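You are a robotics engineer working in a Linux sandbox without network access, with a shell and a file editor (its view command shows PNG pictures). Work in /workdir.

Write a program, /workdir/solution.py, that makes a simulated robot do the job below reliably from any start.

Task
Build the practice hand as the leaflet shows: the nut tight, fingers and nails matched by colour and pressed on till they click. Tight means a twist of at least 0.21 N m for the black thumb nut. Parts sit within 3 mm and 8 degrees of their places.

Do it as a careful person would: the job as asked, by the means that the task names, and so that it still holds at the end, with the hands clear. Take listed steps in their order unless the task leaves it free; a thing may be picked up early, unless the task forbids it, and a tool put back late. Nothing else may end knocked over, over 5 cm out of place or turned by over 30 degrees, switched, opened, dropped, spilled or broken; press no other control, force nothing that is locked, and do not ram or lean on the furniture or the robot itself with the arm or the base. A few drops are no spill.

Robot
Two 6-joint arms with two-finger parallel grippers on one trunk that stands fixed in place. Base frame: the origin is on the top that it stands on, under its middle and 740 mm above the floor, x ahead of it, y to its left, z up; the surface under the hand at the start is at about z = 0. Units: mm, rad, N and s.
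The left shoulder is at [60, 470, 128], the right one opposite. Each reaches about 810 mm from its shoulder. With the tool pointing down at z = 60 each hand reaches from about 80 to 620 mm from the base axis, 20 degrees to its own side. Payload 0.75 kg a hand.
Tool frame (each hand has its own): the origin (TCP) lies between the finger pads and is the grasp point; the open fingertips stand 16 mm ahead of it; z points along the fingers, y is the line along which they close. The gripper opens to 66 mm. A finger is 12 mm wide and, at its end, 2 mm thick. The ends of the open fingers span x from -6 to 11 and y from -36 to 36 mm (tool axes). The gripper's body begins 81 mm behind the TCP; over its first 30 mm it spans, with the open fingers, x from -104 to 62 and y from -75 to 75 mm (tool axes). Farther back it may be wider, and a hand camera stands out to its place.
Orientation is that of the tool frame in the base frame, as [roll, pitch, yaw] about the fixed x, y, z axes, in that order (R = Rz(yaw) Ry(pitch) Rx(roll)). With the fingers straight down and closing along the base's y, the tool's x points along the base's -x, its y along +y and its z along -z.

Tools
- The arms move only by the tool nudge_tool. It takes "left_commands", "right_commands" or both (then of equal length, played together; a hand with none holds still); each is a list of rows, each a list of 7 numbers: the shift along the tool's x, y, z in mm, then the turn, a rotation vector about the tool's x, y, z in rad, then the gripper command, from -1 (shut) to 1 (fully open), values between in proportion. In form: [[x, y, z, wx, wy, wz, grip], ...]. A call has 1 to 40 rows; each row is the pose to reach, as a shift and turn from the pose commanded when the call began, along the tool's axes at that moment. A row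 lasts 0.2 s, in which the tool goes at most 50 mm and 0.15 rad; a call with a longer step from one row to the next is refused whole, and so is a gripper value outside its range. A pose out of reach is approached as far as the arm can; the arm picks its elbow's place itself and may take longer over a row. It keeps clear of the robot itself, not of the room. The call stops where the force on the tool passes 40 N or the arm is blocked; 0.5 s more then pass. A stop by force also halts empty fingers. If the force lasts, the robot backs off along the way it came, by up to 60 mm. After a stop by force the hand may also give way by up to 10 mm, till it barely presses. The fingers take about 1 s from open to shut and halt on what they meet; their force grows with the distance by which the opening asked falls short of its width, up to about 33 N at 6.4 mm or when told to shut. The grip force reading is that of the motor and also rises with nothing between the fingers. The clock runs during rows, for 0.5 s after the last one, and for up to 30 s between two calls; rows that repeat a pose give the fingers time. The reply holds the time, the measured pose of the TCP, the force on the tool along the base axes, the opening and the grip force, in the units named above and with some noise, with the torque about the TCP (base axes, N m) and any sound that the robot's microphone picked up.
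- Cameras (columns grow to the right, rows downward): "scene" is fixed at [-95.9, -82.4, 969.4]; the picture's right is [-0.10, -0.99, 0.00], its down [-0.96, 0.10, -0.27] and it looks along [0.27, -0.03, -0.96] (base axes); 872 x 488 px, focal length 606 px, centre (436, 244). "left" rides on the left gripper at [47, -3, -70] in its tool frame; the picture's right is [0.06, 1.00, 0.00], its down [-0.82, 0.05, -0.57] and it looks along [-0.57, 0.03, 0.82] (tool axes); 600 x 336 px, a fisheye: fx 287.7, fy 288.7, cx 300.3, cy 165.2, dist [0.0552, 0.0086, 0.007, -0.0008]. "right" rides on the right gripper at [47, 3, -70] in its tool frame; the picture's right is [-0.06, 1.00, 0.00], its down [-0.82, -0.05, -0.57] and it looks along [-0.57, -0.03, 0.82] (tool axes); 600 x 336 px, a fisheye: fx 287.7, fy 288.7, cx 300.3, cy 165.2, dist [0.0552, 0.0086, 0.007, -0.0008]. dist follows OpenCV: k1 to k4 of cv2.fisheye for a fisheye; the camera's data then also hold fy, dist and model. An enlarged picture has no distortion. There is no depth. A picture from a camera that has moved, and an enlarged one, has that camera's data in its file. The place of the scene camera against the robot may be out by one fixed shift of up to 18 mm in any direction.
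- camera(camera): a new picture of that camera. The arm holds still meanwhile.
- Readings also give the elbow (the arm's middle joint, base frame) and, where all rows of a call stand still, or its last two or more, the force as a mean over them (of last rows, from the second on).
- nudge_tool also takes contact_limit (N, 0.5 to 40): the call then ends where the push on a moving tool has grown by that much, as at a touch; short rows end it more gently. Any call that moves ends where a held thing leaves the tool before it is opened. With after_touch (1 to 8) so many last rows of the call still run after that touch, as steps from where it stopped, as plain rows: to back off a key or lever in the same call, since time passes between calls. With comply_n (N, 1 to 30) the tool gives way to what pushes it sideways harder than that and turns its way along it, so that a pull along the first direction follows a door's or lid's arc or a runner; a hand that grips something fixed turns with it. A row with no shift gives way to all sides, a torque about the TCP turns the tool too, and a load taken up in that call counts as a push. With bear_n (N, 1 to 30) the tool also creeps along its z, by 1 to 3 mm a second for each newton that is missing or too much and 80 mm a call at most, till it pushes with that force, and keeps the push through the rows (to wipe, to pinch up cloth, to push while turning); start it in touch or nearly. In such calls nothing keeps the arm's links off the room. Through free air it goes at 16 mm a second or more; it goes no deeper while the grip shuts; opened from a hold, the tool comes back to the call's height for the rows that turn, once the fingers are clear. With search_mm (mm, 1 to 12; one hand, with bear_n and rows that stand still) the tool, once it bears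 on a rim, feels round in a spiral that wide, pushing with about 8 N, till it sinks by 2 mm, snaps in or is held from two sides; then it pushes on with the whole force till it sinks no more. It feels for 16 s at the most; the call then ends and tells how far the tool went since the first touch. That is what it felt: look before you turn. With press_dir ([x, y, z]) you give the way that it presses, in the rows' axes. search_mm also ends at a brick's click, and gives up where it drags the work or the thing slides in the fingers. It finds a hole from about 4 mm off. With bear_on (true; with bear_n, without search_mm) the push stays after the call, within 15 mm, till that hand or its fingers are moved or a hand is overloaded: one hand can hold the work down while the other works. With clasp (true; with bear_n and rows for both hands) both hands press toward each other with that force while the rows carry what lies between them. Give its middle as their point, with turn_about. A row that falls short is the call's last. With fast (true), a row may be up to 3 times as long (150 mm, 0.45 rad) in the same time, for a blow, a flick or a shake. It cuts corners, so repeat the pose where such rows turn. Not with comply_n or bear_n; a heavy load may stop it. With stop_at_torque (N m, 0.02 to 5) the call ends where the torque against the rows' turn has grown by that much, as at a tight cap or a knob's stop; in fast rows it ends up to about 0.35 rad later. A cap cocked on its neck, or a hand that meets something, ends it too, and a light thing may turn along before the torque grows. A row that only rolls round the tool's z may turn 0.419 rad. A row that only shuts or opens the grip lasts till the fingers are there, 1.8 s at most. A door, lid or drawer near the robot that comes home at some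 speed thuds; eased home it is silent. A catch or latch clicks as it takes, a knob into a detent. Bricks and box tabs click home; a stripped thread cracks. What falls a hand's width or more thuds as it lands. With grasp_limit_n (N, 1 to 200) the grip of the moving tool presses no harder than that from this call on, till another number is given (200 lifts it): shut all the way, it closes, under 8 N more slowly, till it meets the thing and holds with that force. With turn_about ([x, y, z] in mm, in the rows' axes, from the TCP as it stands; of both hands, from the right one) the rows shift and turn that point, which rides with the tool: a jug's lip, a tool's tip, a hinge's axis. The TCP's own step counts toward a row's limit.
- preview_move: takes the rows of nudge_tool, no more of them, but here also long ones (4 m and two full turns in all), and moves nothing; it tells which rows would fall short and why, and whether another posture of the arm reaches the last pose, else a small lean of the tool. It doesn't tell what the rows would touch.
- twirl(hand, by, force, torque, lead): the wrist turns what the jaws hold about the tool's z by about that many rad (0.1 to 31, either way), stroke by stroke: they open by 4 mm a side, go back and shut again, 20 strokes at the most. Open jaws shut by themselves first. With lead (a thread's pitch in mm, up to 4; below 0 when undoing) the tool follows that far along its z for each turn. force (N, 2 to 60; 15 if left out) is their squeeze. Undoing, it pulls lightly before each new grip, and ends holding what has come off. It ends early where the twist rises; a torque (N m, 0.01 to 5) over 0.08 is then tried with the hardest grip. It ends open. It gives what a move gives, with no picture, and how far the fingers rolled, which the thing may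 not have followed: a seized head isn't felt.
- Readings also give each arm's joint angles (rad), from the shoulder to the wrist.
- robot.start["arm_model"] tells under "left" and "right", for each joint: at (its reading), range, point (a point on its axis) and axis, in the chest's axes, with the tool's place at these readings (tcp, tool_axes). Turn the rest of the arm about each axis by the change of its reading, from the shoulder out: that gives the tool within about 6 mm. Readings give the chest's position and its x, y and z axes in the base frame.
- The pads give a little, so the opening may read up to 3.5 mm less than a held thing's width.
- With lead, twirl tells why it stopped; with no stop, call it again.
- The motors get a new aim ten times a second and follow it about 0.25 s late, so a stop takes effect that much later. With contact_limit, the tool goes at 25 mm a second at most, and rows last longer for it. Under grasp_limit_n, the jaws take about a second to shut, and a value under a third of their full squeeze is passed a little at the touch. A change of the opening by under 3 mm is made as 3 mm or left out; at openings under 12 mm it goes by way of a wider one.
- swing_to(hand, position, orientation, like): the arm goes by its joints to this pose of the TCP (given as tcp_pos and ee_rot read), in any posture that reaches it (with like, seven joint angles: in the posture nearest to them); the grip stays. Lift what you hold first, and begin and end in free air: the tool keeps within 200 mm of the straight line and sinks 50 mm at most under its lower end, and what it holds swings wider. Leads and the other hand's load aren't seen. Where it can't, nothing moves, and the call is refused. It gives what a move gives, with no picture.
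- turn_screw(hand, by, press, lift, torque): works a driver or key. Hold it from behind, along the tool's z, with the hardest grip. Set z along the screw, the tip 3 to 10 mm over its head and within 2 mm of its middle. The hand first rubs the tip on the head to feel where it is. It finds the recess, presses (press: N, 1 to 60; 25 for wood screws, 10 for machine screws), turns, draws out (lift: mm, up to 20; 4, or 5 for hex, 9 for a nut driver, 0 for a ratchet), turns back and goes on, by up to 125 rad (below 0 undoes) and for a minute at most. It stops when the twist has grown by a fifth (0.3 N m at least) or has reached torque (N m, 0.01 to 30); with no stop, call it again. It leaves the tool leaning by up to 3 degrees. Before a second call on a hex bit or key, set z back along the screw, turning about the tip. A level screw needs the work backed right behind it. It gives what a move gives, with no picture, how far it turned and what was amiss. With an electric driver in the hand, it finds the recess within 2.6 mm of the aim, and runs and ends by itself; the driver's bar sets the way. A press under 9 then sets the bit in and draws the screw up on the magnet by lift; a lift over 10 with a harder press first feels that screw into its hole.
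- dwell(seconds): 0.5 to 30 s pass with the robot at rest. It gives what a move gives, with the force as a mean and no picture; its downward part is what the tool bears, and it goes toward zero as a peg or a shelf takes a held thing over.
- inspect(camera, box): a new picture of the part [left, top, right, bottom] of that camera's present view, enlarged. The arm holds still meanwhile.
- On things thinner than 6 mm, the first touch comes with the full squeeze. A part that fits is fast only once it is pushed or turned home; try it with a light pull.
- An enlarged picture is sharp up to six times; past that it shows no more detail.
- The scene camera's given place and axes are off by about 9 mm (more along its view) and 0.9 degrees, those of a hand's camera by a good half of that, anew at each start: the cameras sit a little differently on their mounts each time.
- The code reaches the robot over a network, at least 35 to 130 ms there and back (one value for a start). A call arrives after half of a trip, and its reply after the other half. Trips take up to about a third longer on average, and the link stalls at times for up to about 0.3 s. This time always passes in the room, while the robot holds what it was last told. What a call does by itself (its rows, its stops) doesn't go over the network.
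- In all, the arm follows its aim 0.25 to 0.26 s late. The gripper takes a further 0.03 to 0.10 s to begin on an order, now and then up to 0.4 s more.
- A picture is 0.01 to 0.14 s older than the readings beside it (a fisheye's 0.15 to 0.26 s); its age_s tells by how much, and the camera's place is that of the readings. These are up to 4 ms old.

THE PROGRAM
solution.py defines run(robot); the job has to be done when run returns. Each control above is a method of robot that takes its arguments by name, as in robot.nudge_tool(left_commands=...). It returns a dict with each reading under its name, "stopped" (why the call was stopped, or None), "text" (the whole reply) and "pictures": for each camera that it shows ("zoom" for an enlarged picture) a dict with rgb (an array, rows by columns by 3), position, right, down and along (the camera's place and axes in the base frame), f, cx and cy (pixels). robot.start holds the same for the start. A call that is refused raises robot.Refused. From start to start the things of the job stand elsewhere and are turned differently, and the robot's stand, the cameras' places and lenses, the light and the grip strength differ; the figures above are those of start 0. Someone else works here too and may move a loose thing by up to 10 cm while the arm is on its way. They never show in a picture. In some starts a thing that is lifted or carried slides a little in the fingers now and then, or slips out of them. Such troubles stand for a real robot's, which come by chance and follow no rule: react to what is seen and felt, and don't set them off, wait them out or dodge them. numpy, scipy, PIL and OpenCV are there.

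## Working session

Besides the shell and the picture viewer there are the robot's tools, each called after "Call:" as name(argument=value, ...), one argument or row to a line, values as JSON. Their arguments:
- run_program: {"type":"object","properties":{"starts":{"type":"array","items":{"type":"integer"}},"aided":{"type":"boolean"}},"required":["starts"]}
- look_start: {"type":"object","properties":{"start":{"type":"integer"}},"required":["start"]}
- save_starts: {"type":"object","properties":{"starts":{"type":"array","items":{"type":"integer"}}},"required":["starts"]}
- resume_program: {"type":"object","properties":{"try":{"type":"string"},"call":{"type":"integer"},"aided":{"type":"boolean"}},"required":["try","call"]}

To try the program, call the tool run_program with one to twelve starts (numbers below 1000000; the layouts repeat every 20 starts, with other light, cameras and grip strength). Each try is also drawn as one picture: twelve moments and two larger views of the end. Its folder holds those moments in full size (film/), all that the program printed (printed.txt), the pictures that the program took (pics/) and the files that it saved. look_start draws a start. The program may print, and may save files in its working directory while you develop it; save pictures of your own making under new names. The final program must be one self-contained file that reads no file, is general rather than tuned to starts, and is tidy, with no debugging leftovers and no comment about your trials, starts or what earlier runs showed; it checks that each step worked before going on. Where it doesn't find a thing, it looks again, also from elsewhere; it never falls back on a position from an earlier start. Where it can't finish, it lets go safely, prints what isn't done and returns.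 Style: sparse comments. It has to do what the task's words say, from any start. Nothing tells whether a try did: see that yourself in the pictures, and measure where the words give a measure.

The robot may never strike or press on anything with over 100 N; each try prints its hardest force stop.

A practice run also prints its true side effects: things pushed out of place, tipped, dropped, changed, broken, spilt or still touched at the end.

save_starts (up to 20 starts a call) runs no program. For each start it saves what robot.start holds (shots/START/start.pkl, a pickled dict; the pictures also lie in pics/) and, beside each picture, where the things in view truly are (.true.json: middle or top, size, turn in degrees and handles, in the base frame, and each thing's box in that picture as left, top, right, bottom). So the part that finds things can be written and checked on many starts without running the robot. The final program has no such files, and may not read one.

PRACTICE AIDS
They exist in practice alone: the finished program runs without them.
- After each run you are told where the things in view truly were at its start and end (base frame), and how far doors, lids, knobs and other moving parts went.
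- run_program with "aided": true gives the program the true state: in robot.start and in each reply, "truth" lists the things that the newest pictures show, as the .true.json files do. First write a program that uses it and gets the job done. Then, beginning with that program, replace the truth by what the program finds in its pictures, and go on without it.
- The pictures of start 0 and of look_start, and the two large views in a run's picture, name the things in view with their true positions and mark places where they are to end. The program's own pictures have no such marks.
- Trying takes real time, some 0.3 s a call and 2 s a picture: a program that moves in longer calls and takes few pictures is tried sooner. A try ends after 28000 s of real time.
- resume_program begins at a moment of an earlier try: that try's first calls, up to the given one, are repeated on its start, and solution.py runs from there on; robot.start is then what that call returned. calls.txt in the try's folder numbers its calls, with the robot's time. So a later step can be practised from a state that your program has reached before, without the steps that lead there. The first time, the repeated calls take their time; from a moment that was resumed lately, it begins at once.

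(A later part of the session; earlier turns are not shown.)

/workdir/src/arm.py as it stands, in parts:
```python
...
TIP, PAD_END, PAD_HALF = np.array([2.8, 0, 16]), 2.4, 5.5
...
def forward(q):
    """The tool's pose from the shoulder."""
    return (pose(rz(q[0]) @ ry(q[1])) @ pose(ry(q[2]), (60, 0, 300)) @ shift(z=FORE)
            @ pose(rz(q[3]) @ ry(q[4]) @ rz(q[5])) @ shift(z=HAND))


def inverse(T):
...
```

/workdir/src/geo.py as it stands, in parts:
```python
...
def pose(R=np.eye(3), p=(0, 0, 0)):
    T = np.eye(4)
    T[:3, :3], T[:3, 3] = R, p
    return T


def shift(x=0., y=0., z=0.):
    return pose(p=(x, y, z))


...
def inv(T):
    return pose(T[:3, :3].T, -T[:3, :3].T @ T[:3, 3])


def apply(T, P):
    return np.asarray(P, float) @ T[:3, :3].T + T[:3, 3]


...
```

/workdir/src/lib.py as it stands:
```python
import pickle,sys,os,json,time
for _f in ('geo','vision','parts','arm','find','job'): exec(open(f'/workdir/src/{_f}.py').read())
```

```bash
cd /workdir/runs; for r in 060_start43 060_start79 060_start40 060_start47; do echo "#### $r"; sed -n '/== washer/,/== thumb/p' $r/notes.txt | grep -v -E "search washer.*None|preview_move|  grip | asm " | sed -E 's/\[\[.*//' | cut -c1-140 | head -48; done
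```

```text
#### 060_start43
== washer call 122 cpu 17 wall 264 [-0.25 -0.01  0.5   0.04 -0.13  0.31] [ 0.02  0.36 -0.22  0.34  0.19  0.12]
  ov19 search washer floor 12 (array([238.94,  95.56,  17.31]), -5.7, 0.0, 0, 1.0, False)
  ov20 washer 1.00 d [ 0.97  0.18  0.69 -0.   -0.   -0.08] edge 57/57 hole 26/26
  settle True 2 [0.66 2.01] [-0.21 -0.08 -0.22] 
    sink [239.25  95.34  19.47] [-0.1 -2.6  5.8] 36.0
    sink [239.06  95.55  17.18] [ 1.  -2.2  4.7] 36.0
  descend [ 1.59 -0.52]
  ov21 washer 1.00 d [ 3.48 -0.01  0.09 -0.34  0.01 -0.47] edge 45/45 hole 26/26
EXC fetch Trouble('the washer has shifted in the jaws') call 140 tips [array([239.21,  95.94,  41.54]), array([ 307.19, -418.56,  230.88])]
put_back washer [ 5.04 -0.03  0.47 -0.34 -0.29 -0.47]
  settle True 3 [0.23 0.27] [-0.13  0.02  0.04] 
    sink [234.41  95.89  17.68] [ 0.  -1.9  4.3] 19.8
    sink [234.54  95.85  16.92] [-0.2 -2.4  7.7] 19.8
  descend [0.63 0.31]
  ov22 search washer floor 17 (array([240.36,  95.64,  18.03]), 5.4, 0.0, 0, 1.0, False)
  ov23 washer 1.00 d [-0.01 -0.21  0.09 -0.    0.   -0.14] edge 57/57 hole 26/26
  settle True 2 [ 0.77 -0.52] [ 0.2  -0.08 -0.14] 
    sink [240.18  95.57  18.92] [ 1.  -3.   4.8] 36.6
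    sink [240.37  95.44  18.21] [-0.3 -2.2  5. ] 36.6
    sink [240.27  95.53  17.01] [ 0.3 -1.9  5.5] 36.6
  descend [ 0.47 -0.26]
  ov24 washer 1.00 d [ 1.53  0.02 -0.05 -0.18  0.16 -0.64] edge 40/40 hole 26/26
picked washer left width 19.8 tip in part [-1.96 -0.04  0.13] tilt 25.1 camera x 0.91
  ov25 washer 1.00 d [ 0.02  0.03 -0.11 -0.05  0.05 -0.27] edge 40/40 hole 26/26
  settle True 4 [ 0.56 -0.24] [ 0.09  0.13 -0.09] 
  ov27 washer 1.00 d [ 0.06 -0.   -0.03 -0.07  0.04 -0.27] edge 40/40 hole 26/26
  settle True 4 [ 0.29 -2.22] [0.05 0.03 0.07] 
    sink [318.22 -40.75  77.16] [ 1.74 -4.87  4.97] 19.8
    sink [318.31 -41.05  70.04] [ 1.58 -4.43  5.36] 19.8
    sink [318.28 -41.09  64.33] [ 1.29 -6.18  8.99] 19.8
  lower -0.7 [ 1.29 -6.18  8.99]
  ov30 washer 1.00 d [-0.01 -0.39  0.72  0.12 -0.18 -0.02] edge 57/57 hole 3/3
offset washer [-0.   -0.39  0.72  0.12 -0.18 -0.02] clicked False
== thumb_nut call 192 cpu 19 wall 382 [-0.25 -0.    0.61  0.03 -0.13  0.39] [ 0.02  0.36 -0.22  0.34  0.19  0.12]
#### 060_start79
== washer call 165 cpu 44 wall 426 [-0.02  0.34  0.42  0.2  -0.14  0.06] [ 0.64 -0.1  -0.32  0.16  0.28  0.2 ]
  ov- search washer floor 16 (array([272.89, -58.48,  20.64]), 9.0, 0.3, 0, 0.71, False)
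  ov- search washer floor 16 (array([286.79, -78.75,  11.78]), 4.6, 0.2, 0, 0.62, False)
  ov- search washer floor 16 (array([ 286.94, -154.62,   17.34]), -7.6, 0.1, 0, 0.62, False)
  ov59 search washer floor 16 (array([ 300.68, -177.85,   13.62]), -2.5, 8.8, -7, 0.52, False)
  ov60 search washer floor 8 (array([ 301.12, -177.28,    9.21]), -11.2, 0.0, 0, 0.59, False)
  ov61 search washer floor 0 (array([ 301.22, -177.14,    8.1 ]), -0.6, 0.0, 0, 0.49, False)
  ov- search washer floor 16 (array([266.07, -61.66,  21.87]), 3.0, 9.7, 6, 0.57, False)
  ov- search washer floor 8 (array([275.69, -98.78,  14.15]), -4.3, 6.6, -6, 0.59, False)
  ov95 search washer floor 16 (array([248.7 ,  95.14,  17.11]), -3.2, 0.0, 0, 0.88, False)
  ov96 search washer floor 16 (array([248.65,  94.41,  18.33]), 5.8, 0.0, 0, 1.0, False)
  ov97 washer 1.00 d [-0.17  0.24 -0.3   0.   -0.    0.09] edge 57/57 hole 26/26
  settle True 4 [ 0.81 -0.29] [ 0.05  0.19 -0.2 ] 
    sink [247.84  94.09  19.62] [-0.1 -1.5  5.7] 37.8
    sink [247.8   94.28  16.89] [-0.3  0.1  5.3] 37.8
  descend [ 1.65 -0.45]
  ov98 washer 1.00 d [ 3.07  0.03  0.08 -0.18 -0.17 -0.34] edge 45/45 hole 26/26
EXC fetch Trouble('the washer has shifted in the jaws') call 243 tips [array([245.14,  94.11,  40.81]), array([ 309.3 , -419.84,  225.66])]
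put_back washer [ 4.84  0.02  0.09 -0.18 -0.54 -0.35]
  settle True 4 [0.55 0.59] [-0.02 -0.07 -0.21] 
    sink [243.87  93.74  18.75] [-0.8 -1.6  5.6] 19.9
    sink [243.95  93.33  17.54] [-0.2 -0.8  5.1] 19.9
  descend [0.46 0.26]
  ov99 search washer floor 17 (array([249.13,  95.02,  18.86]), 3.6, 0.0, 0, 1.0, False)
  ov100 washer 1.00 d [ 0.17  0.04 -0.95 -0.   -0.01  0.06] edge 57/57 hole 26/26
  settle True 2 [ 0.72 -0.11] [ 0.11  0.06 -0.14] 
    sink [249.66  95.9   18.66] [ 0.1 -1.6  5.2] 36.7
    sink [249.73  95.65  17.17] [ 0.7 -1.4  4.9] 36.7
  descend [1.42 0.37]
  ov101 washer 1.00 d [ 0.19  0.02  0.39 -0.03 -0.39  0.41] edge 38/38 hole 26/26
picked washer left width 19.9 tip in part [-0.08 -0.02  0.5 ] tilt 24.8 camera x 0.91
  ov102 washer 0.98 d [-0.02 -0.02  0.09 -0.   -0.09  0.15] edge 38/38 hole 25/26
  settle True 3 [ 0.73 -1.2 ] [0.18 0.19 0.08] 
  ov104 washer 1.00 d [ 0.    0.    0.01  0.01 -0.06  0.17] edge 38/38 hole 26/26
  settle True 4 [ 0.33 -0.76] [-0.18  0.14 -0.09] 
    sink [346.76 -48.61  77.33] [ 0.47 -1.53  4.69] 19.9
    sink [346.72 -48.33  68.93] [ 0.86 -1.85  4.82] 19.9
    sink [347.52 -48.78  64.19] [ 0.87 -5.06 10.98] 19.9
  lower -0.7 [ 0.87 -5.06 10.98]
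  ov107 washer 1.00 d [ 0.25 -0.58  1.04 -0.05  0.01  0.06] edge 57/57
offset washer [ 0.25 -0.58  1.04 -0.05  0.01  0.06] clicked False
== thumb_nut call 294 cpu 64 wall 650 [ 0.    0.35  0.32  0.18 -0.14 -0.04] [ 0.65 -0.1  -0.33  0.17  0.28  0.19]
#### 060_start40
== washer call 151 cpu 18 wall 357 [ 0.18 -0.42  0.18  0.16 -0.14 -0.09] [-0.34 -0.13 -0.47  0.16  0.27 -0.13]
  ov20 search washer floor 11 (array([244.98,  78.2 ,  16.83]), -7.7, 0.1, 0, 0.88, False)
  ov21 washer 1.00 d [1.72 0.47 0.97 0.01 0.01 0.11] edge 57/57 hole 26/26
  settle True 3 [0.74 1.06] [-0.25 -0.02 -0.09] 
    sink [246.35  77.99  19.72] [ 0.3 -1.6  5.4] 36.4
    sink [246.02  77.97  17.19] [-0.4 -0.5  6. ] 36.4
  descend [ 0.83 -0.01]
  ov22 washer 0.09 d [-1.43 -1.38  0.92  0.23  0.11  0.21] edge 6/39 hole 0/26
  ov23 washer 1.00 d [ 3.9   0.02  0.02  0.63 -0.43  1.24] edge 43/43 hole 26/26
EXC fetch Trouble('the washer has shifted in the jaws') call 170 tips [array([242.42,  78.55,  38.88]), array([ 308.36, -421.3 ,  231.42])]
put_back washer [ 5.7   0.06  0.13  0.63 -0.34  1.24]
  settle True 2 [0.78 0.58] [-0.13 -0.11 -0.2 ] 
    sink [240.81  78.59  18.19] [-0.4  0.1  5.1] 19.7
    sink [240.51  78.99  17.38] [0.5 1.4 3.7] 19.7
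  descend [0.66 0.38]
  ov24 search washer floor 17 (array([245.96,  77.88,  18.1 ]), 5.0, 0.0, 0, 1.0, False)
  ov25 washer 1.00 d [ 0.02  0.12 -0.14  0.01 -0.01  0.09] edge 57/57 hole 26/26
  settle True 3 [ 0.2  -0.53] [ 0.11  0.14 -0.11] 
    sink [246.05  77.82  19.8 ] [-0.9 -0.7  4.6] 36.7
    sink [245.73  77.91  18.18] [ 0.8 -2.1  5.1] 36.7
    sink [245.62  78.08  17.87] [-0.5 -2.   4.7] 36.7
  descend [0.48 0.52]
  ov26 washer 1.00 d [ 3.01  0.08  0.02 -0.16 -0.31  0.16] edge 43/43 hole 26/26
EXC fetch Trouble('the washer has shifted in the jaws') call 197 tips [array([244.89,  80.54,  39.67]), array([ 308.36, -421.3 ,  231.42])]
put_back washer [ 3.59  0.08 -0.48 -0.16 -0.45  0.16]
  settle True 1 [ 0.45 -0.45] [-0.26  0.17  0.13] 
    sink [242.75  77.24  19.48] [ 0.  -0.8  4.8] 19.7
    sink [242.63  77.49  18.76] [ 0.  -3.4  4.8] 19.7
    sink [243.13  77.91  17.75] [-1.3  0.2  7.3] 19.7
  descend [0.89 0.02]
  ov27 search washer floor 17 (array([246.4 ,  77.89,  18.09]), 8.8, 0.0, 0, 1.0, False)
  ov28 washer 1.00 d [ 0.27  0.18 -0.01  0.   -0.    0.14] edge 57/57 hole 26/26
  settle True 4 [0.75 1.08] [-0.02 -0.17  0.27] 
    sink [247.58  77.5   17.8 ] [ 0.  -1.4  4.9] 36.7
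  descend [1.26 0.32]
  ov29 washer 1.00 d [ 0.31  0.03  0.06  0.01 -0.41  0.14] edge 37/37 hole 26/26
picked washer left width 19.9 tip in part [ 0.56 -0.03  0.55] tilt 24.7 camera x 0.91
  ov30 washer 1.00 d [-0.    0.02 -0.07 -0.01 -0.15  0.14] edge 37/37 hole 26/26
  settle True 2 [ 1.05 -0.64] [ 0.04 -0.07  0.25] 
  ov32 washer 0.37 d [-0.56 -0.9  -1.13  0.13 -1.29  0.33] edge 15/37 hole 8/26
  ov33 washer 0.81 d [ -1.24   0.21   1.82 -12.26 -25.31   1.07] edge 37/37 hole 14/26
EXC insert Trouble('the washer has shifted in the jaws') call 233 tips [array([329.94, -56.32,  84.07]), array([ 308.36, -421.3 ,  231.42])]
put_back washer [ -1.49   0.09   1.31 -12.21 -25.76   1.3 ]
  settle True 2 [0.02 0.96] [-0.27 -0.04  0.03] 
    sink [247.06  79.64  16.46] [-0.3  1.1  3.9] 19.6
    sink [247.28  79.08  16.06] [ 0.5 -1.6  4.5] 19.6
  descend [1.45 0.54]
  ov35 search washer floor 17 (array([248.32,  79.76,  18.09]), -0.4, 0.0, 0, 1.0, False)
#### 060_start47
== washer call 134 cpu 17 wall 299 [-0.16  0.41  0.24  0.23 -0.05 -0.1 ] [0.49 0.11 0.04 0.19 0.22 0.33]
  ov19 search washer floor 12 (array([233.63,  97.16,  16.47]), -10.1, 0.0, 0, 0.96, False)
  ov20 washer 1.00 d [ 1.17 -0.2   1.32 -0.   -0.01 -0.12] edge 57/57 hole 26/26
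  settle True 4 [0.43 0.28] [-0.09 -0.06  0.16] 
    sink [234.49  96.54  19.19] [-1.1 -2.9  5.8] 34.8
    sink [234.67  96.75  17.09] [-1.2  0.   4.9] 34.8
  descend [ 0.03 -0.09]
  ov21 washer 1.00 d [-0.01 -0.    0.31 -0.17 -0.16 -0.72] edge 39/39 hole 26/26
picked washer left width 20.9 tip in part [0.19 0.01 0.19] tilt 24.9 camera x 0.91
  ov22 washer 1.00 d [ 0.02  0.01 -0.12 -0.06 -0.02 -0.32] edge 39/39 hole 26/26
STOP 161 nudge_tool stopped in row 10 (left hand): the held thing left the tool; the commanded pose is now the measured one
EXC insert Slip('the washer slipped out') call 161 tips [array([315.06, -38.08,  76.9 ]), array([ 307.47, -418.49,  233.47])]
  ov25 washer 0.04 d [ 0.28  0.54  0.36 -0.   -0.01 -0.  ] edge 2/57
offset washer False clicked False
  ov27 washer 0.04 d [ 1.03  0.9   0.71  0.   -0.01 -0.09] edge 2/57
offset washer False clicked False
  ov33 search washer floor 42 (array([297.99,  -9.63,  39.52]), 6.3, 0.0, 0, 0.61, False)
  ov34 search washer floor 54 (array([299.87, -11.39,  52.68]), 5.8, 3.4, -3, 0.52, False)
  ov43 search washer floor 39 (array([337.2 , -19.69,  35.23]), 11.3, 0.0, 0, 0.47, False)
  ov44 search washer floor 16 (array([296.32,  -2.85,  22.14]), 22.8, 0.0, 0, 0.52, False)
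  ov47 search washer floor 30 (array([280.84,   3.35,  29.73]), 10.1, 0.0, 0, 0.49, False)
  ov48 search washer floor 54 (array([268.36,  10.57,  45.66]), 0.3, 0.0, 0, 0.47, False)
  ov50 washer 0.45 d [-0.8  -0.56 -1.56 -0.03  0.05 -0.1 ] edge 27/60
  settle True 5 [ 0.65 -0.36] [0.36 0.17 0.01] 
    sink [313.51 -33.23  67.03] [ 14.9 -28.9   3.6] 34.2
  descend [ 1.33 -1.38]
pick True washer 19.7 roll 84.6563007809582 tool tilt 0.2643810339288418
  settle True 3 [0.52 1.48] [ 0.02 -0.18  0.27] 
    sink [156.44 171.9   18.54] [ 1.7 -1.   5.9] 19.7
    sink [156.24 172.43  17.46] [ 1.9 -2.1  6.2] 19.7
    sink [156.02 172.35  16.48] [ 1.6 -0.8  6.1] 19.7
  descend [1.74 0.39]
rolled washer [-160.  210.    8.    0.    0.    0.]
  ov51 search washer floor 8 (array([170.51, 175.55,   7.74]), 8.5, 0.1, 0, 0.92, False)
  ov52 washer 0.72 d [-0.51 -0.15  0.8   0.04  0.1  -0.25] edge 49/60 hole 13/26
  settle True 2 [ 0.18 -1.22] [ 0.14 -0.09 -0.  ] 
    sink [169.75 175.55  11.  ] [ 0.3 -1.   4.9] 35.7
    sink [169.36 176.06  10.1 ] [ 0.6 -1.9  6.5] 35.7
  descend [1.   0.58]
  ov53 washer 0.86 d [ 0.45 -0.29  0.72  0.18 -0.31 -0.45] edge 30/38 hole 25/26
picked washer left width 19.7 tip in part [-1.31  0.78  1.84] tilt 3.1 camera x -0.87
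  ov54 washer 0.81 d [ 0.71 -0.32 -0.82  1.23  1.4   0.08] edge 37/37 hole 14/26
  settle True 5 [ 0.87 -0.66] [ 0.18 -0.07  0.08] 
  ov56 washer 0.80 d [-0.01 -0.06  0.17  0.73 -0.29  0.11] edge 39/39 hole 13/26
  settle True 2 [0.21 0.28] [-0.   -0.04 -0.29] 
    sink [315.72 -39.07  79.16] [ 12.79 -26.25   2.54] 20.0
    sink [316.19 -39.95  69.65] [ 11.93 -25.08   1.93] 20.0
    sink [316.18 -39.92  63.14] [ 12.75 -26.54   4.72] 20.0
```

```bash
cd /workdir/runs; cat > /workdir/dev/calls.py <<'E'
import sys
exec(open('/workdir/dev/off.py').read())
run,st,side,a,b=sys.argv[1:6]
L=pickle.load(open(f'/workdir/runs/{run}/log.pkl','rb')); A=pickle.load(open(f'/workdir/runs/{run}/st_{st}.pkl','rb'))['arms'][side]
def q_of(r):
    read=pose(Rot.from_euler("xyz",r[side+"_ee_rot"]).as_matrix(),r[side+"_tcp_pos"])
    return inverse(inv(A['shoulder'])@shift(*A['bias'][:3])@read@shift(*A['bias'][3:]))
for i in range(int(a),int(b)):
    n,k,r=L[i]
    if n=='nudge_tool':
        q=q_of(r); print(i,'t',r['t'],'rows',len(k.get(side+'_commands',[])),'tip',apply(A['base']@forward(q+A['offset']),TIP),'q',q.round(3),'w',r[side+'_width'],r[side+'_grasp_force'],'F',r[side+'_force'],(r['stopped'] or '')[:50])
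        if len(sys.argv)>6 and side+'_commands' in k: print(np.array(k[side+'_commands'])[:,:3].T.round(1))
    else: print(i,n)
E
python3 ../dev/calls.py 060_start47 washer left 150 164 1; python3 ../dev/calls.py 060_start41 washer left 176 194 1;
```

```text
150 t 270.8 rows 2 tip [234.68  96.73  17.11] q [-1.35  0.26  1.99  0.57  0.79  1.6 ] w 34.8 0.0 F [-1.2, 0.0, 4.9] 
[[-0.6 -0.6]
 [-0.  -0. ]
 [ 1.3  1.3]]
151 t 271.8 rows 2 tip [234.78  96.72  17.01] q [-1.35  0.27  1.99  0.57  0.79  1.6 ] w 34.8 0.1 F [-0.8, 4.9, -0.9] 
[[ 4.1  4.1]
 [ 2.   2. ]
 [-5.9 -5.9]]
152 t 273.8 rows 3 tip [234.86  96.39  17.3 ] q [-1.35  0.26  1.99  0.56  0.79  1.6 ] w 20.9 12.7 F [-0.7, 4.8, 0.0] 
[[0. 0. 0.]
 [0. 0. 0.]
 [0. 0. 0.]]
153 t 275.6 rows 6 tip [236.11  98.86  37.56] q [-1.34  0.22  1.97  0.53  0.85  1.67] w 20.9 12.8 F [1.8, 0.0, -8.0] 
[[  9.2  12.7  16.2  13.6  13.6  13.6]
 [  2.    1.9   1.7   2.1   2.1   2.1]
 [ -9.5 -17.4 -25.4 -29.1 -29.1 -29.1]]
154 inspect
155 t 277.8 rows 6 tip [237.44  99.34 108.63] q [-1.33  0.11  1.85  0.44  1.06  1.81] w 20.9 12.9 F [0.8, -1.3, -7.9] 
[[  7.8  18.3  28.8  29.7  29.7  29.7]
 [ -2.8  -2.9  -3.1  -2.3  -2.3  -2.3]
 [ -6.1 -29.6 -53.1 -64.2 -64.2 -64.2]]
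156 t 282.2 rows 19 tip [313.77 -39.58  88.31] q [-1.26  0.69  1.    0.41  1.33  1.82] w 20.9 12.9 F [-0.1, 1.8, 4.0] 
[[  2.7   3.4   8.2  14.4  21.7  29.9  38.6  47.5  56.5  65.2  73.3  80.5  86.7  91.4  94.4  91.5  81.5  81.5  81.5]
 [ -0.4   3.4   9.2  16.7  25.7  35.6  46.3  57.2  68.2  78.8  88.7  97.5 105.  110.7 114.4 117.3 116.2 116.2 116.2]
 [  9.8  15.9  18.1  20.9  24.2  27.8  31.7  35.8  39.8  43.7  47.4  50.6  53.4  55.5  56.9  56.8  79.3  79.3  79.3]]
157 inspect
158 inspect
159 inspect
160 t 285.7 rows 10 tip [314.13 -38.77  81.7 ] q [-1.26  0.7   1.01  0.41  1.32  1.82] w 20.9 12.9 F [1.0, -3.6, 4.8] 
[[ 12.2  12.2   8.2   4.2   2.8   1.4   0.   -1.4  -2.8  -2.8]
 [ -1.3  -1.3  -1.1  -1.1  -0.9  -0.8  -0.7  -0.6  -0.5  -0.5]
 [-22.5 -22.5 -14.7  -7.   -4.4  -1.9   0.6   3.2   5.7   5.7]]
161 t 289.3 rows 10 tip [315.06 -38.1   76.91] q [-1.26  0.7   1.03  0.42  1.3   1.8 ] w 9.3 21.0 F [4.4, -13.6, 4.8] stopped in row 10 (left hand): the held thing left
[[ 15.5  15.5  11.7   7.9   6.5   5.2   3.8   2.4   1.    1. ]
 [ -0.8  -0.8  -0.5  -0.4  -0.3  -0.1  -0.    0.1   0.2   0.2]
 [-29.  -29.  -21.4 -13.8 -11.3  -8.8  -6.2  -3.7  -1.2  -1.2]]
162 t 291.1 rows 3 tip [314.33 -38.41  76.38] q [-1.26  0.7   1.03  0.42  1.3   1.8 ] w 34.2 0.1 F [0.0, -1.1, -0.1] 
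[[0. 0. 0.]
 [0. 0. 0.]
 [0. 0. 0.]]
163 t 292.5 rows 4 tip [313.53 -37.31 100.6 ] q [-1.26  0.7   0.95  0.4   1.39  1.85] w 34.2 0.1 F [1.9, -3.9, -7.2] 
[[ 13.1  15.9  15.9  15.9]
 [ -0.1   0.4   0.4   0.4]
 [-23.4 -40.  -40.  -40. ]]
176 t 315.0 rows 6 tip [245.64  86.49  40.69] q [-1.34  0.28  1.88  0.55  0.91  1.55] w 21.2 12.6 F [0.6, -0.5, -6.7] 
[[  9.2  13.   16.9  14.7  14.7  14.7]
 [  2.    2.    2.    2.8   2.8   2.8]
 [ -9.5 -17.3 -25.1 -29.2 -29.2 -29.2]]
177 inspect
178 t 317.3 rows 6 tip [245.67  87.17 109.32] q [-1.34  0.18  1.76  0.48  1.1   1.67] w 21.2 11.9 F [0.2, 0.0, -7.5] 
[[  8.9  20.   31.1  32.1  32.1  32.1]
 [ -1.3  -1.1  -0.9  -0.   -0.   -0. ]
 [ -7.5 -29.6 -51.7 -62.3 -62.3 -62.3]]
179 t 321.6 rows 18 tip [322.8  -49.24  88.53] q [-1.26  0.73  0.93  0.44  1.32  1.86] w 21.2 12.9 F [1.3, -3.9, 4.9] 
[[  2.1   1.7   5.9  11.4  17.9  25.   32.6  40.3  47.8  54.9  61.4  66.8  71.1  73.8  70.6  59.8  59.8  59.8]
 [ -0.1   4.4  11.6  20.9  31.8  43.8  56.5  69.4  82.1  94.  104.8 113.9 121.  125.6 128.3 126.6 126.6 126.6]
 [  8.7  15.9  18.1  21.1  24.5  28.3  32.3  36.4  40.4  44.2  47.7  50.6  52.8  54.3  54.   75.8  75.8  75.8]]
180 inspect
181 inspect
182 inspect
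183 t 325.4 rows 10 tip [321.55 -49.33  81.64] q [-1.26  0.73  0.95  0.44  1.3   1.85] w 21.2 12.4 F [0.2, -4.4, 5.0] 
[[  9.8   9.8   6.5   3.1   2.2   1.2   0.3  -0.7  -1.7  -1.7]
 [  1.7   1.7   0.7  -0.3  -0.5  -0.7  -1.   -1.2  -1.5  -1.5]
 [-25.1 -25.1 -16.   -6.9  -4.2  -1.4   1.3   4.    6.8   6.8]]
184 t 328.0 rows 10 tip [323.14 -49.13  81.25] q [-1.26  0.75  0.94  0.44  1.31  1.86] w 21.2 12.7 F [-1.9, 7.1, 1.3] 
[[ 12.2  12.2   9.1   6.    5.1   4.2   3.2   2.3   1.3   1.3]
 [  3.1   3.1   2.2   1.2   1.1   0.9   0.6   0.4   0.2   0.2]
 [-32.6 -32.6 -23.7 -14.8 -12.   -9.2  -6.5  -3.7  -1.   -1. ]]
185 t 330.6 rows 10 tip [322.57 -49.48  80.74] q [-1.26  0.74  0.94  0.44  1.31  1.85] w 21.2 12.7 F [2.8, -10.2, 3.6] 
[[ 11.3  11.3   8.4   5.4   4.5   3.5   2.6   1.6   0.6   0.6]
 [  3.    3.    2.2   1.3   1.1   0.9   0.7   0.5   0.3   0.3]
 [-32.5 -32.5 -23.9 -15.3 -12.6  -9.8  -7.   -4.3  -1.6  -1.6]]
186 t 333.3 rows 10 tip [322.26 -49.82  82.33] q [-1.26  0.74  0.94  0.44  1.31  1.85] w 21.2 13.2 F [1.9, -7.8, 4.6] 
[[ 11.3  11.3   8.6   5.8   4.9   3.9   2.9   2.    1.    1. ]
 [  2.9   2.9   2.1   1.2   1.    0.8   0.6   0.4   0.1   0.1]
 [-31.9 -31.9 -23.6 -15.4 -12.6  -9.9  -7.1  -4.4  -1.7  -1.7]]
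187 inspect
188 inspect
189 inspect
190 t 337.1 rows 10 tip [323.4  -49.34  82.91] q [-1.26  0.74  0.94  0.43  1.31  1.86] w 21.2 12.6 F [-0.3, -2.6, 2.3] 
[[ 10.9  10.9   8.2   5.6   4.6   3.7   2.7   1.7   0.7   0.7]
 [  2.8   2.8   2.    1.    0.8   0.6   0.4   0.2  -0.1  -0.1]
 [-30.6 -30.6 -22.5 -14.4 -11.7  -8.9  -6.2  -3.4  -0.7  -0.7]]
191 t 339.7 rows 10 tip [322.67 -49.77  78.92] q [-1.26  0.74  0.95  0.43  1.3   1.86] w 21.2 12.6 F [2.8, -11.5, 3.4] 
[[ 10.1  10.1   7.5   4.9   3.9   3.    2.    1.1   0.1   0.1]
 [  3.1   3.1   2.3   1.3   1.1   0.9   0.7   0.5   0.2   0.2]
 [-30.4 -30.4 -22.5 -14.5 -11.8  -9.   -6.3  -3.5  -0.8  -0.8]]
192 t 341.2 rows 10 tip [318.89 -48.04  91.39] q [-1.26  0.74  0.92  0.43  1.35  1.88] w 5.8 0.1 F [-4.8, 14.3, -4.4] stopped in row 3 (left hand): the held thing left 
[[ 10.7  10.7   8.4   6.1   5.1   4.2   3.3   2.3   1.3   1.3]
 [  2.9   2.9   2.    1.1   0.9   0.7   0.5   0.3   0.    0. ]
 [-31.1 -31.1 -23.6 -16.2 -13.4 -10.7  -7.9  -5.2  -2.4  -2.4]]
193 t 342.9 rows 3 tip [319.01 -48.55  93.09] q [-1.26  0.74  0.91  0.43  1.35  1.87] w 34.0 0.0 F [-3.8, 16.6, -4.2] 
[[0. 0. 0.]
 [0. 0. 0.]
 [0. 0. 0.]]
```

```bash
cd /workdir/src; ls -la; wc -l geo.py vision.py parts.py arm.py find.py job.py dbg.py; cat final.sh mk.sh
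```

```text
total 804
drwxr-xr-x  2 agent agent  4096 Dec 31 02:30 .
drwxr-xr-x 10 agent agent  4096 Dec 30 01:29 ..
-rw-r--r--  1 agent agent 14110 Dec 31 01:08 arm.py
-rw-r--r--  1 agent agent 11591 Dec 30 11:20 arm_v2.py
-rw-r--r--  1 agent agent 12027 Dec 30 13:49 arm_v3.py
-rw-r--r--  1 agent agent 12737 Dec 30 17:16 arm_v4.py
-rw-r--r--  1 agent agent 13899 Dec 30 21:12 arm_v5.py
-rw-r--r--  1 agent agent 13899 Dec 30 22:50 arm_v6.py
-rw-r--r--  1 agent agent 14093 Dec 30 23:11 arm_v7.py
-rw-r--r--  1 agent agent 14110 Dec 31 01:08 arm_v8.py
-rw-r--r--  1 agent agent 14110 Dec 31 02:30 arm_v9.py
-rw-r--r--  1 agent agent  9122 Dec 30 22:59 dbg.py
-rwxr-xr-x  1 agent agent   136 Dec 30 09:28 final.sh
-rw-r--r--  1 agent agent  7575 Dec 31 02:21 find.py
-rw-r--r--  1 agent agent  6262 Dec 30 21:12 find_v5.py
-rw-r--r--  1 agent agent  6806 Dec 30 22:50 find_v6.py
-rw-r--r--  1 agent agent  6806 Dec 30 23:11 find_v7.py
-rw-r--r--  1 agent agent  6806 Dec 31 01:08 find_v8.py
-rw-r--r--  1 agent agent  7575 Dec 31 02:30 find_v9.py
-rw-r--r--  1 agent agent  2363 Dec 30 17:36 geo.py
-rw-r--r--  1 agent agent  2363 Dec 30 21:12 geo_v5.py
-rw-r--r--  1 agent agent  2363 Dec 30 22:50 geo_v6.py
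-rw-r--r--  1 agent agent  2363 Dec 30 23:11 geo_v7.py
-rw-r--r--  1 agent agent  2363 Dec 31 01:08 geo_v8.py
-rw-r--r--  1 agent agent  2363 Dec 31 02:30 geo_v9.py
-rw-r--r--  1 agent agent 36819 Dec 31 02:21 job.py
-rw-r--r--  1 agent agent 17951 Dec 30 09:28 job_old.py
-rw-r--r--  1 agent agent 24111 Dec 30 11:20 job_v2.py
-rw-r--r--  1 agent agent 26153 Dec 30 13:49 job_v3.py
-rw-r--r--  1 agent agent 27785 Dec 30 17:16 job_v4.py
-rw-r--r--  1 agent agent 29139 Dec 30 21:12 job_v5.py
-rw-r--r--  1 agent agent 34361 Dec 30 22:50 job_v6.py
-rw-r--r--  1 agent agent 35588 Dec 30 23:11 job_v7.py
-rw-r--r--  1 agent agent 36216 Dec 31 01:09 job_v8.py
-rw-r--r--  1 agent agent 36819 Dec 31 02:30 job_v9.py
-rw-r--r--  1 agent agent   129 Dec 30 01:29 lib.py
-rwxr-xr-x  1 agent agent   148 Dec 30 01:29 mk.sh
-rw-r--r--  1 agent agent 10191 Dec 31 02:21 parts.py
-rw-r--r--  1 agent agent  8739 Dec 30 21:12 parts_v5.py
-rw-r--r--  1 agent agent  9573 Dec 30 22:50 parts_v6.py
-rw-r--r--  1 agent agent  9668 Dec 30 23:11 parts_v7.py
-rw-r--r--  1 agent agent  9668 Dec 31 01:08 parts_v8.py
-rw-r--r--  1 agent agent 10191 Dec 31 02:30 parts_v9.py
-rw-r--r--  1 agent agent  1797 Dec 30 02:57 t_all.py
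-rw-r--r--  1 agent agent  1342 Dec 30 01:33 t_blk.py
-rw-r--r--  1 agent agent   597 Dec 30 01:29 t_cal.py
-rw-r--r--  1 agent agent   714 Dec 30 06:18 t_fin.py
-rw-r--r--  1 agent agent  1443 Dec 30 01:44 t_id.py
-rw-r--r--  1 agent agent  1091 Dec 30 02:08 t_id2.py
-rw-r--r--  1 agent agent  1608 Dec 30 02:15 t_id3.py
-rw-r--r--  1 agent agent  1358 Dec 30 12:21 t_ins.py
-rw-r--r--  1 agent agent   330 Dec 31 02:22 t_lean.py
-rw-r--r--  1 agent agent   175 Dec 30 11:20 t_nail.py
-rw-r--r--  1 agent agent     1 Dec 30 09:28 t_none.py
-rw-r--r--  1 agent agent   459 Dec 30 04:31 t_nut.py
-rw-r--r--  1 agent agent   722 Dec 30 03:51 t_nut2.py
-rw-r--r--  1 agent agent  1315 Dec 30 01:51 t_palm.py
-rw-r--r--  1 agent agent   583 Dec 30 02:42 t_palm2.py
-rw-r--r--  1 agent agent   851 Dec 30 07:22 t_peg.py
-rw-r--r--  1 agent agent  1153 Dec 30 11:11 t_prs.py
-rw-r--r--  1 agent agent   949 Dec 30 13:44 t_pv.py
-rw-r--r--  1 agent agent   210 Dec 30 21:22 t_roll.py
-rw-r--r--  1 agent agent   536 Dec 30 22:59 t_str.py
-rw-r--r--  1 agent agent   913 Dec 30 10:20 t_tip.py
-rw-r--r--  1 agent agent 14197 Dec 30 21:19 vision.py
-rw-r--r--  1 agent agent 14433 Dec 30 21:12 vision_v5.py
-rw-r--r--  1 agent agent 14197 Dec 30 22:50 vision_v6.py
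-rw-r--r--  1 agent agent 14197 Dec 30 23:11 vision_v7.py
-rw-r--r--  1 agent agent 14197 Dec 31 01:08 vision_v8.py
-rw-r--r--  1 agent agent 14197 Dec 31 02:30 vision_v9.py
  116 geo.py
  314 vision.py
  171 parts.py
  273 arm.py
  160 find.py
  704 job.py
  119 dbg.py
 1857 total
#!/bin/bash
cd /workdir/src; cat geo.py vision.py parts.py arm.py find.py job.py > ../solution.py; python3 -m py_compile ../solution.py
#!/bin/bash
cd /workdir/src; cat geo.py vision.py parts.py arm.py find.py job.py dbg.py "$1" > ../solution.py; python3 -m py_compile ../solution.py
```

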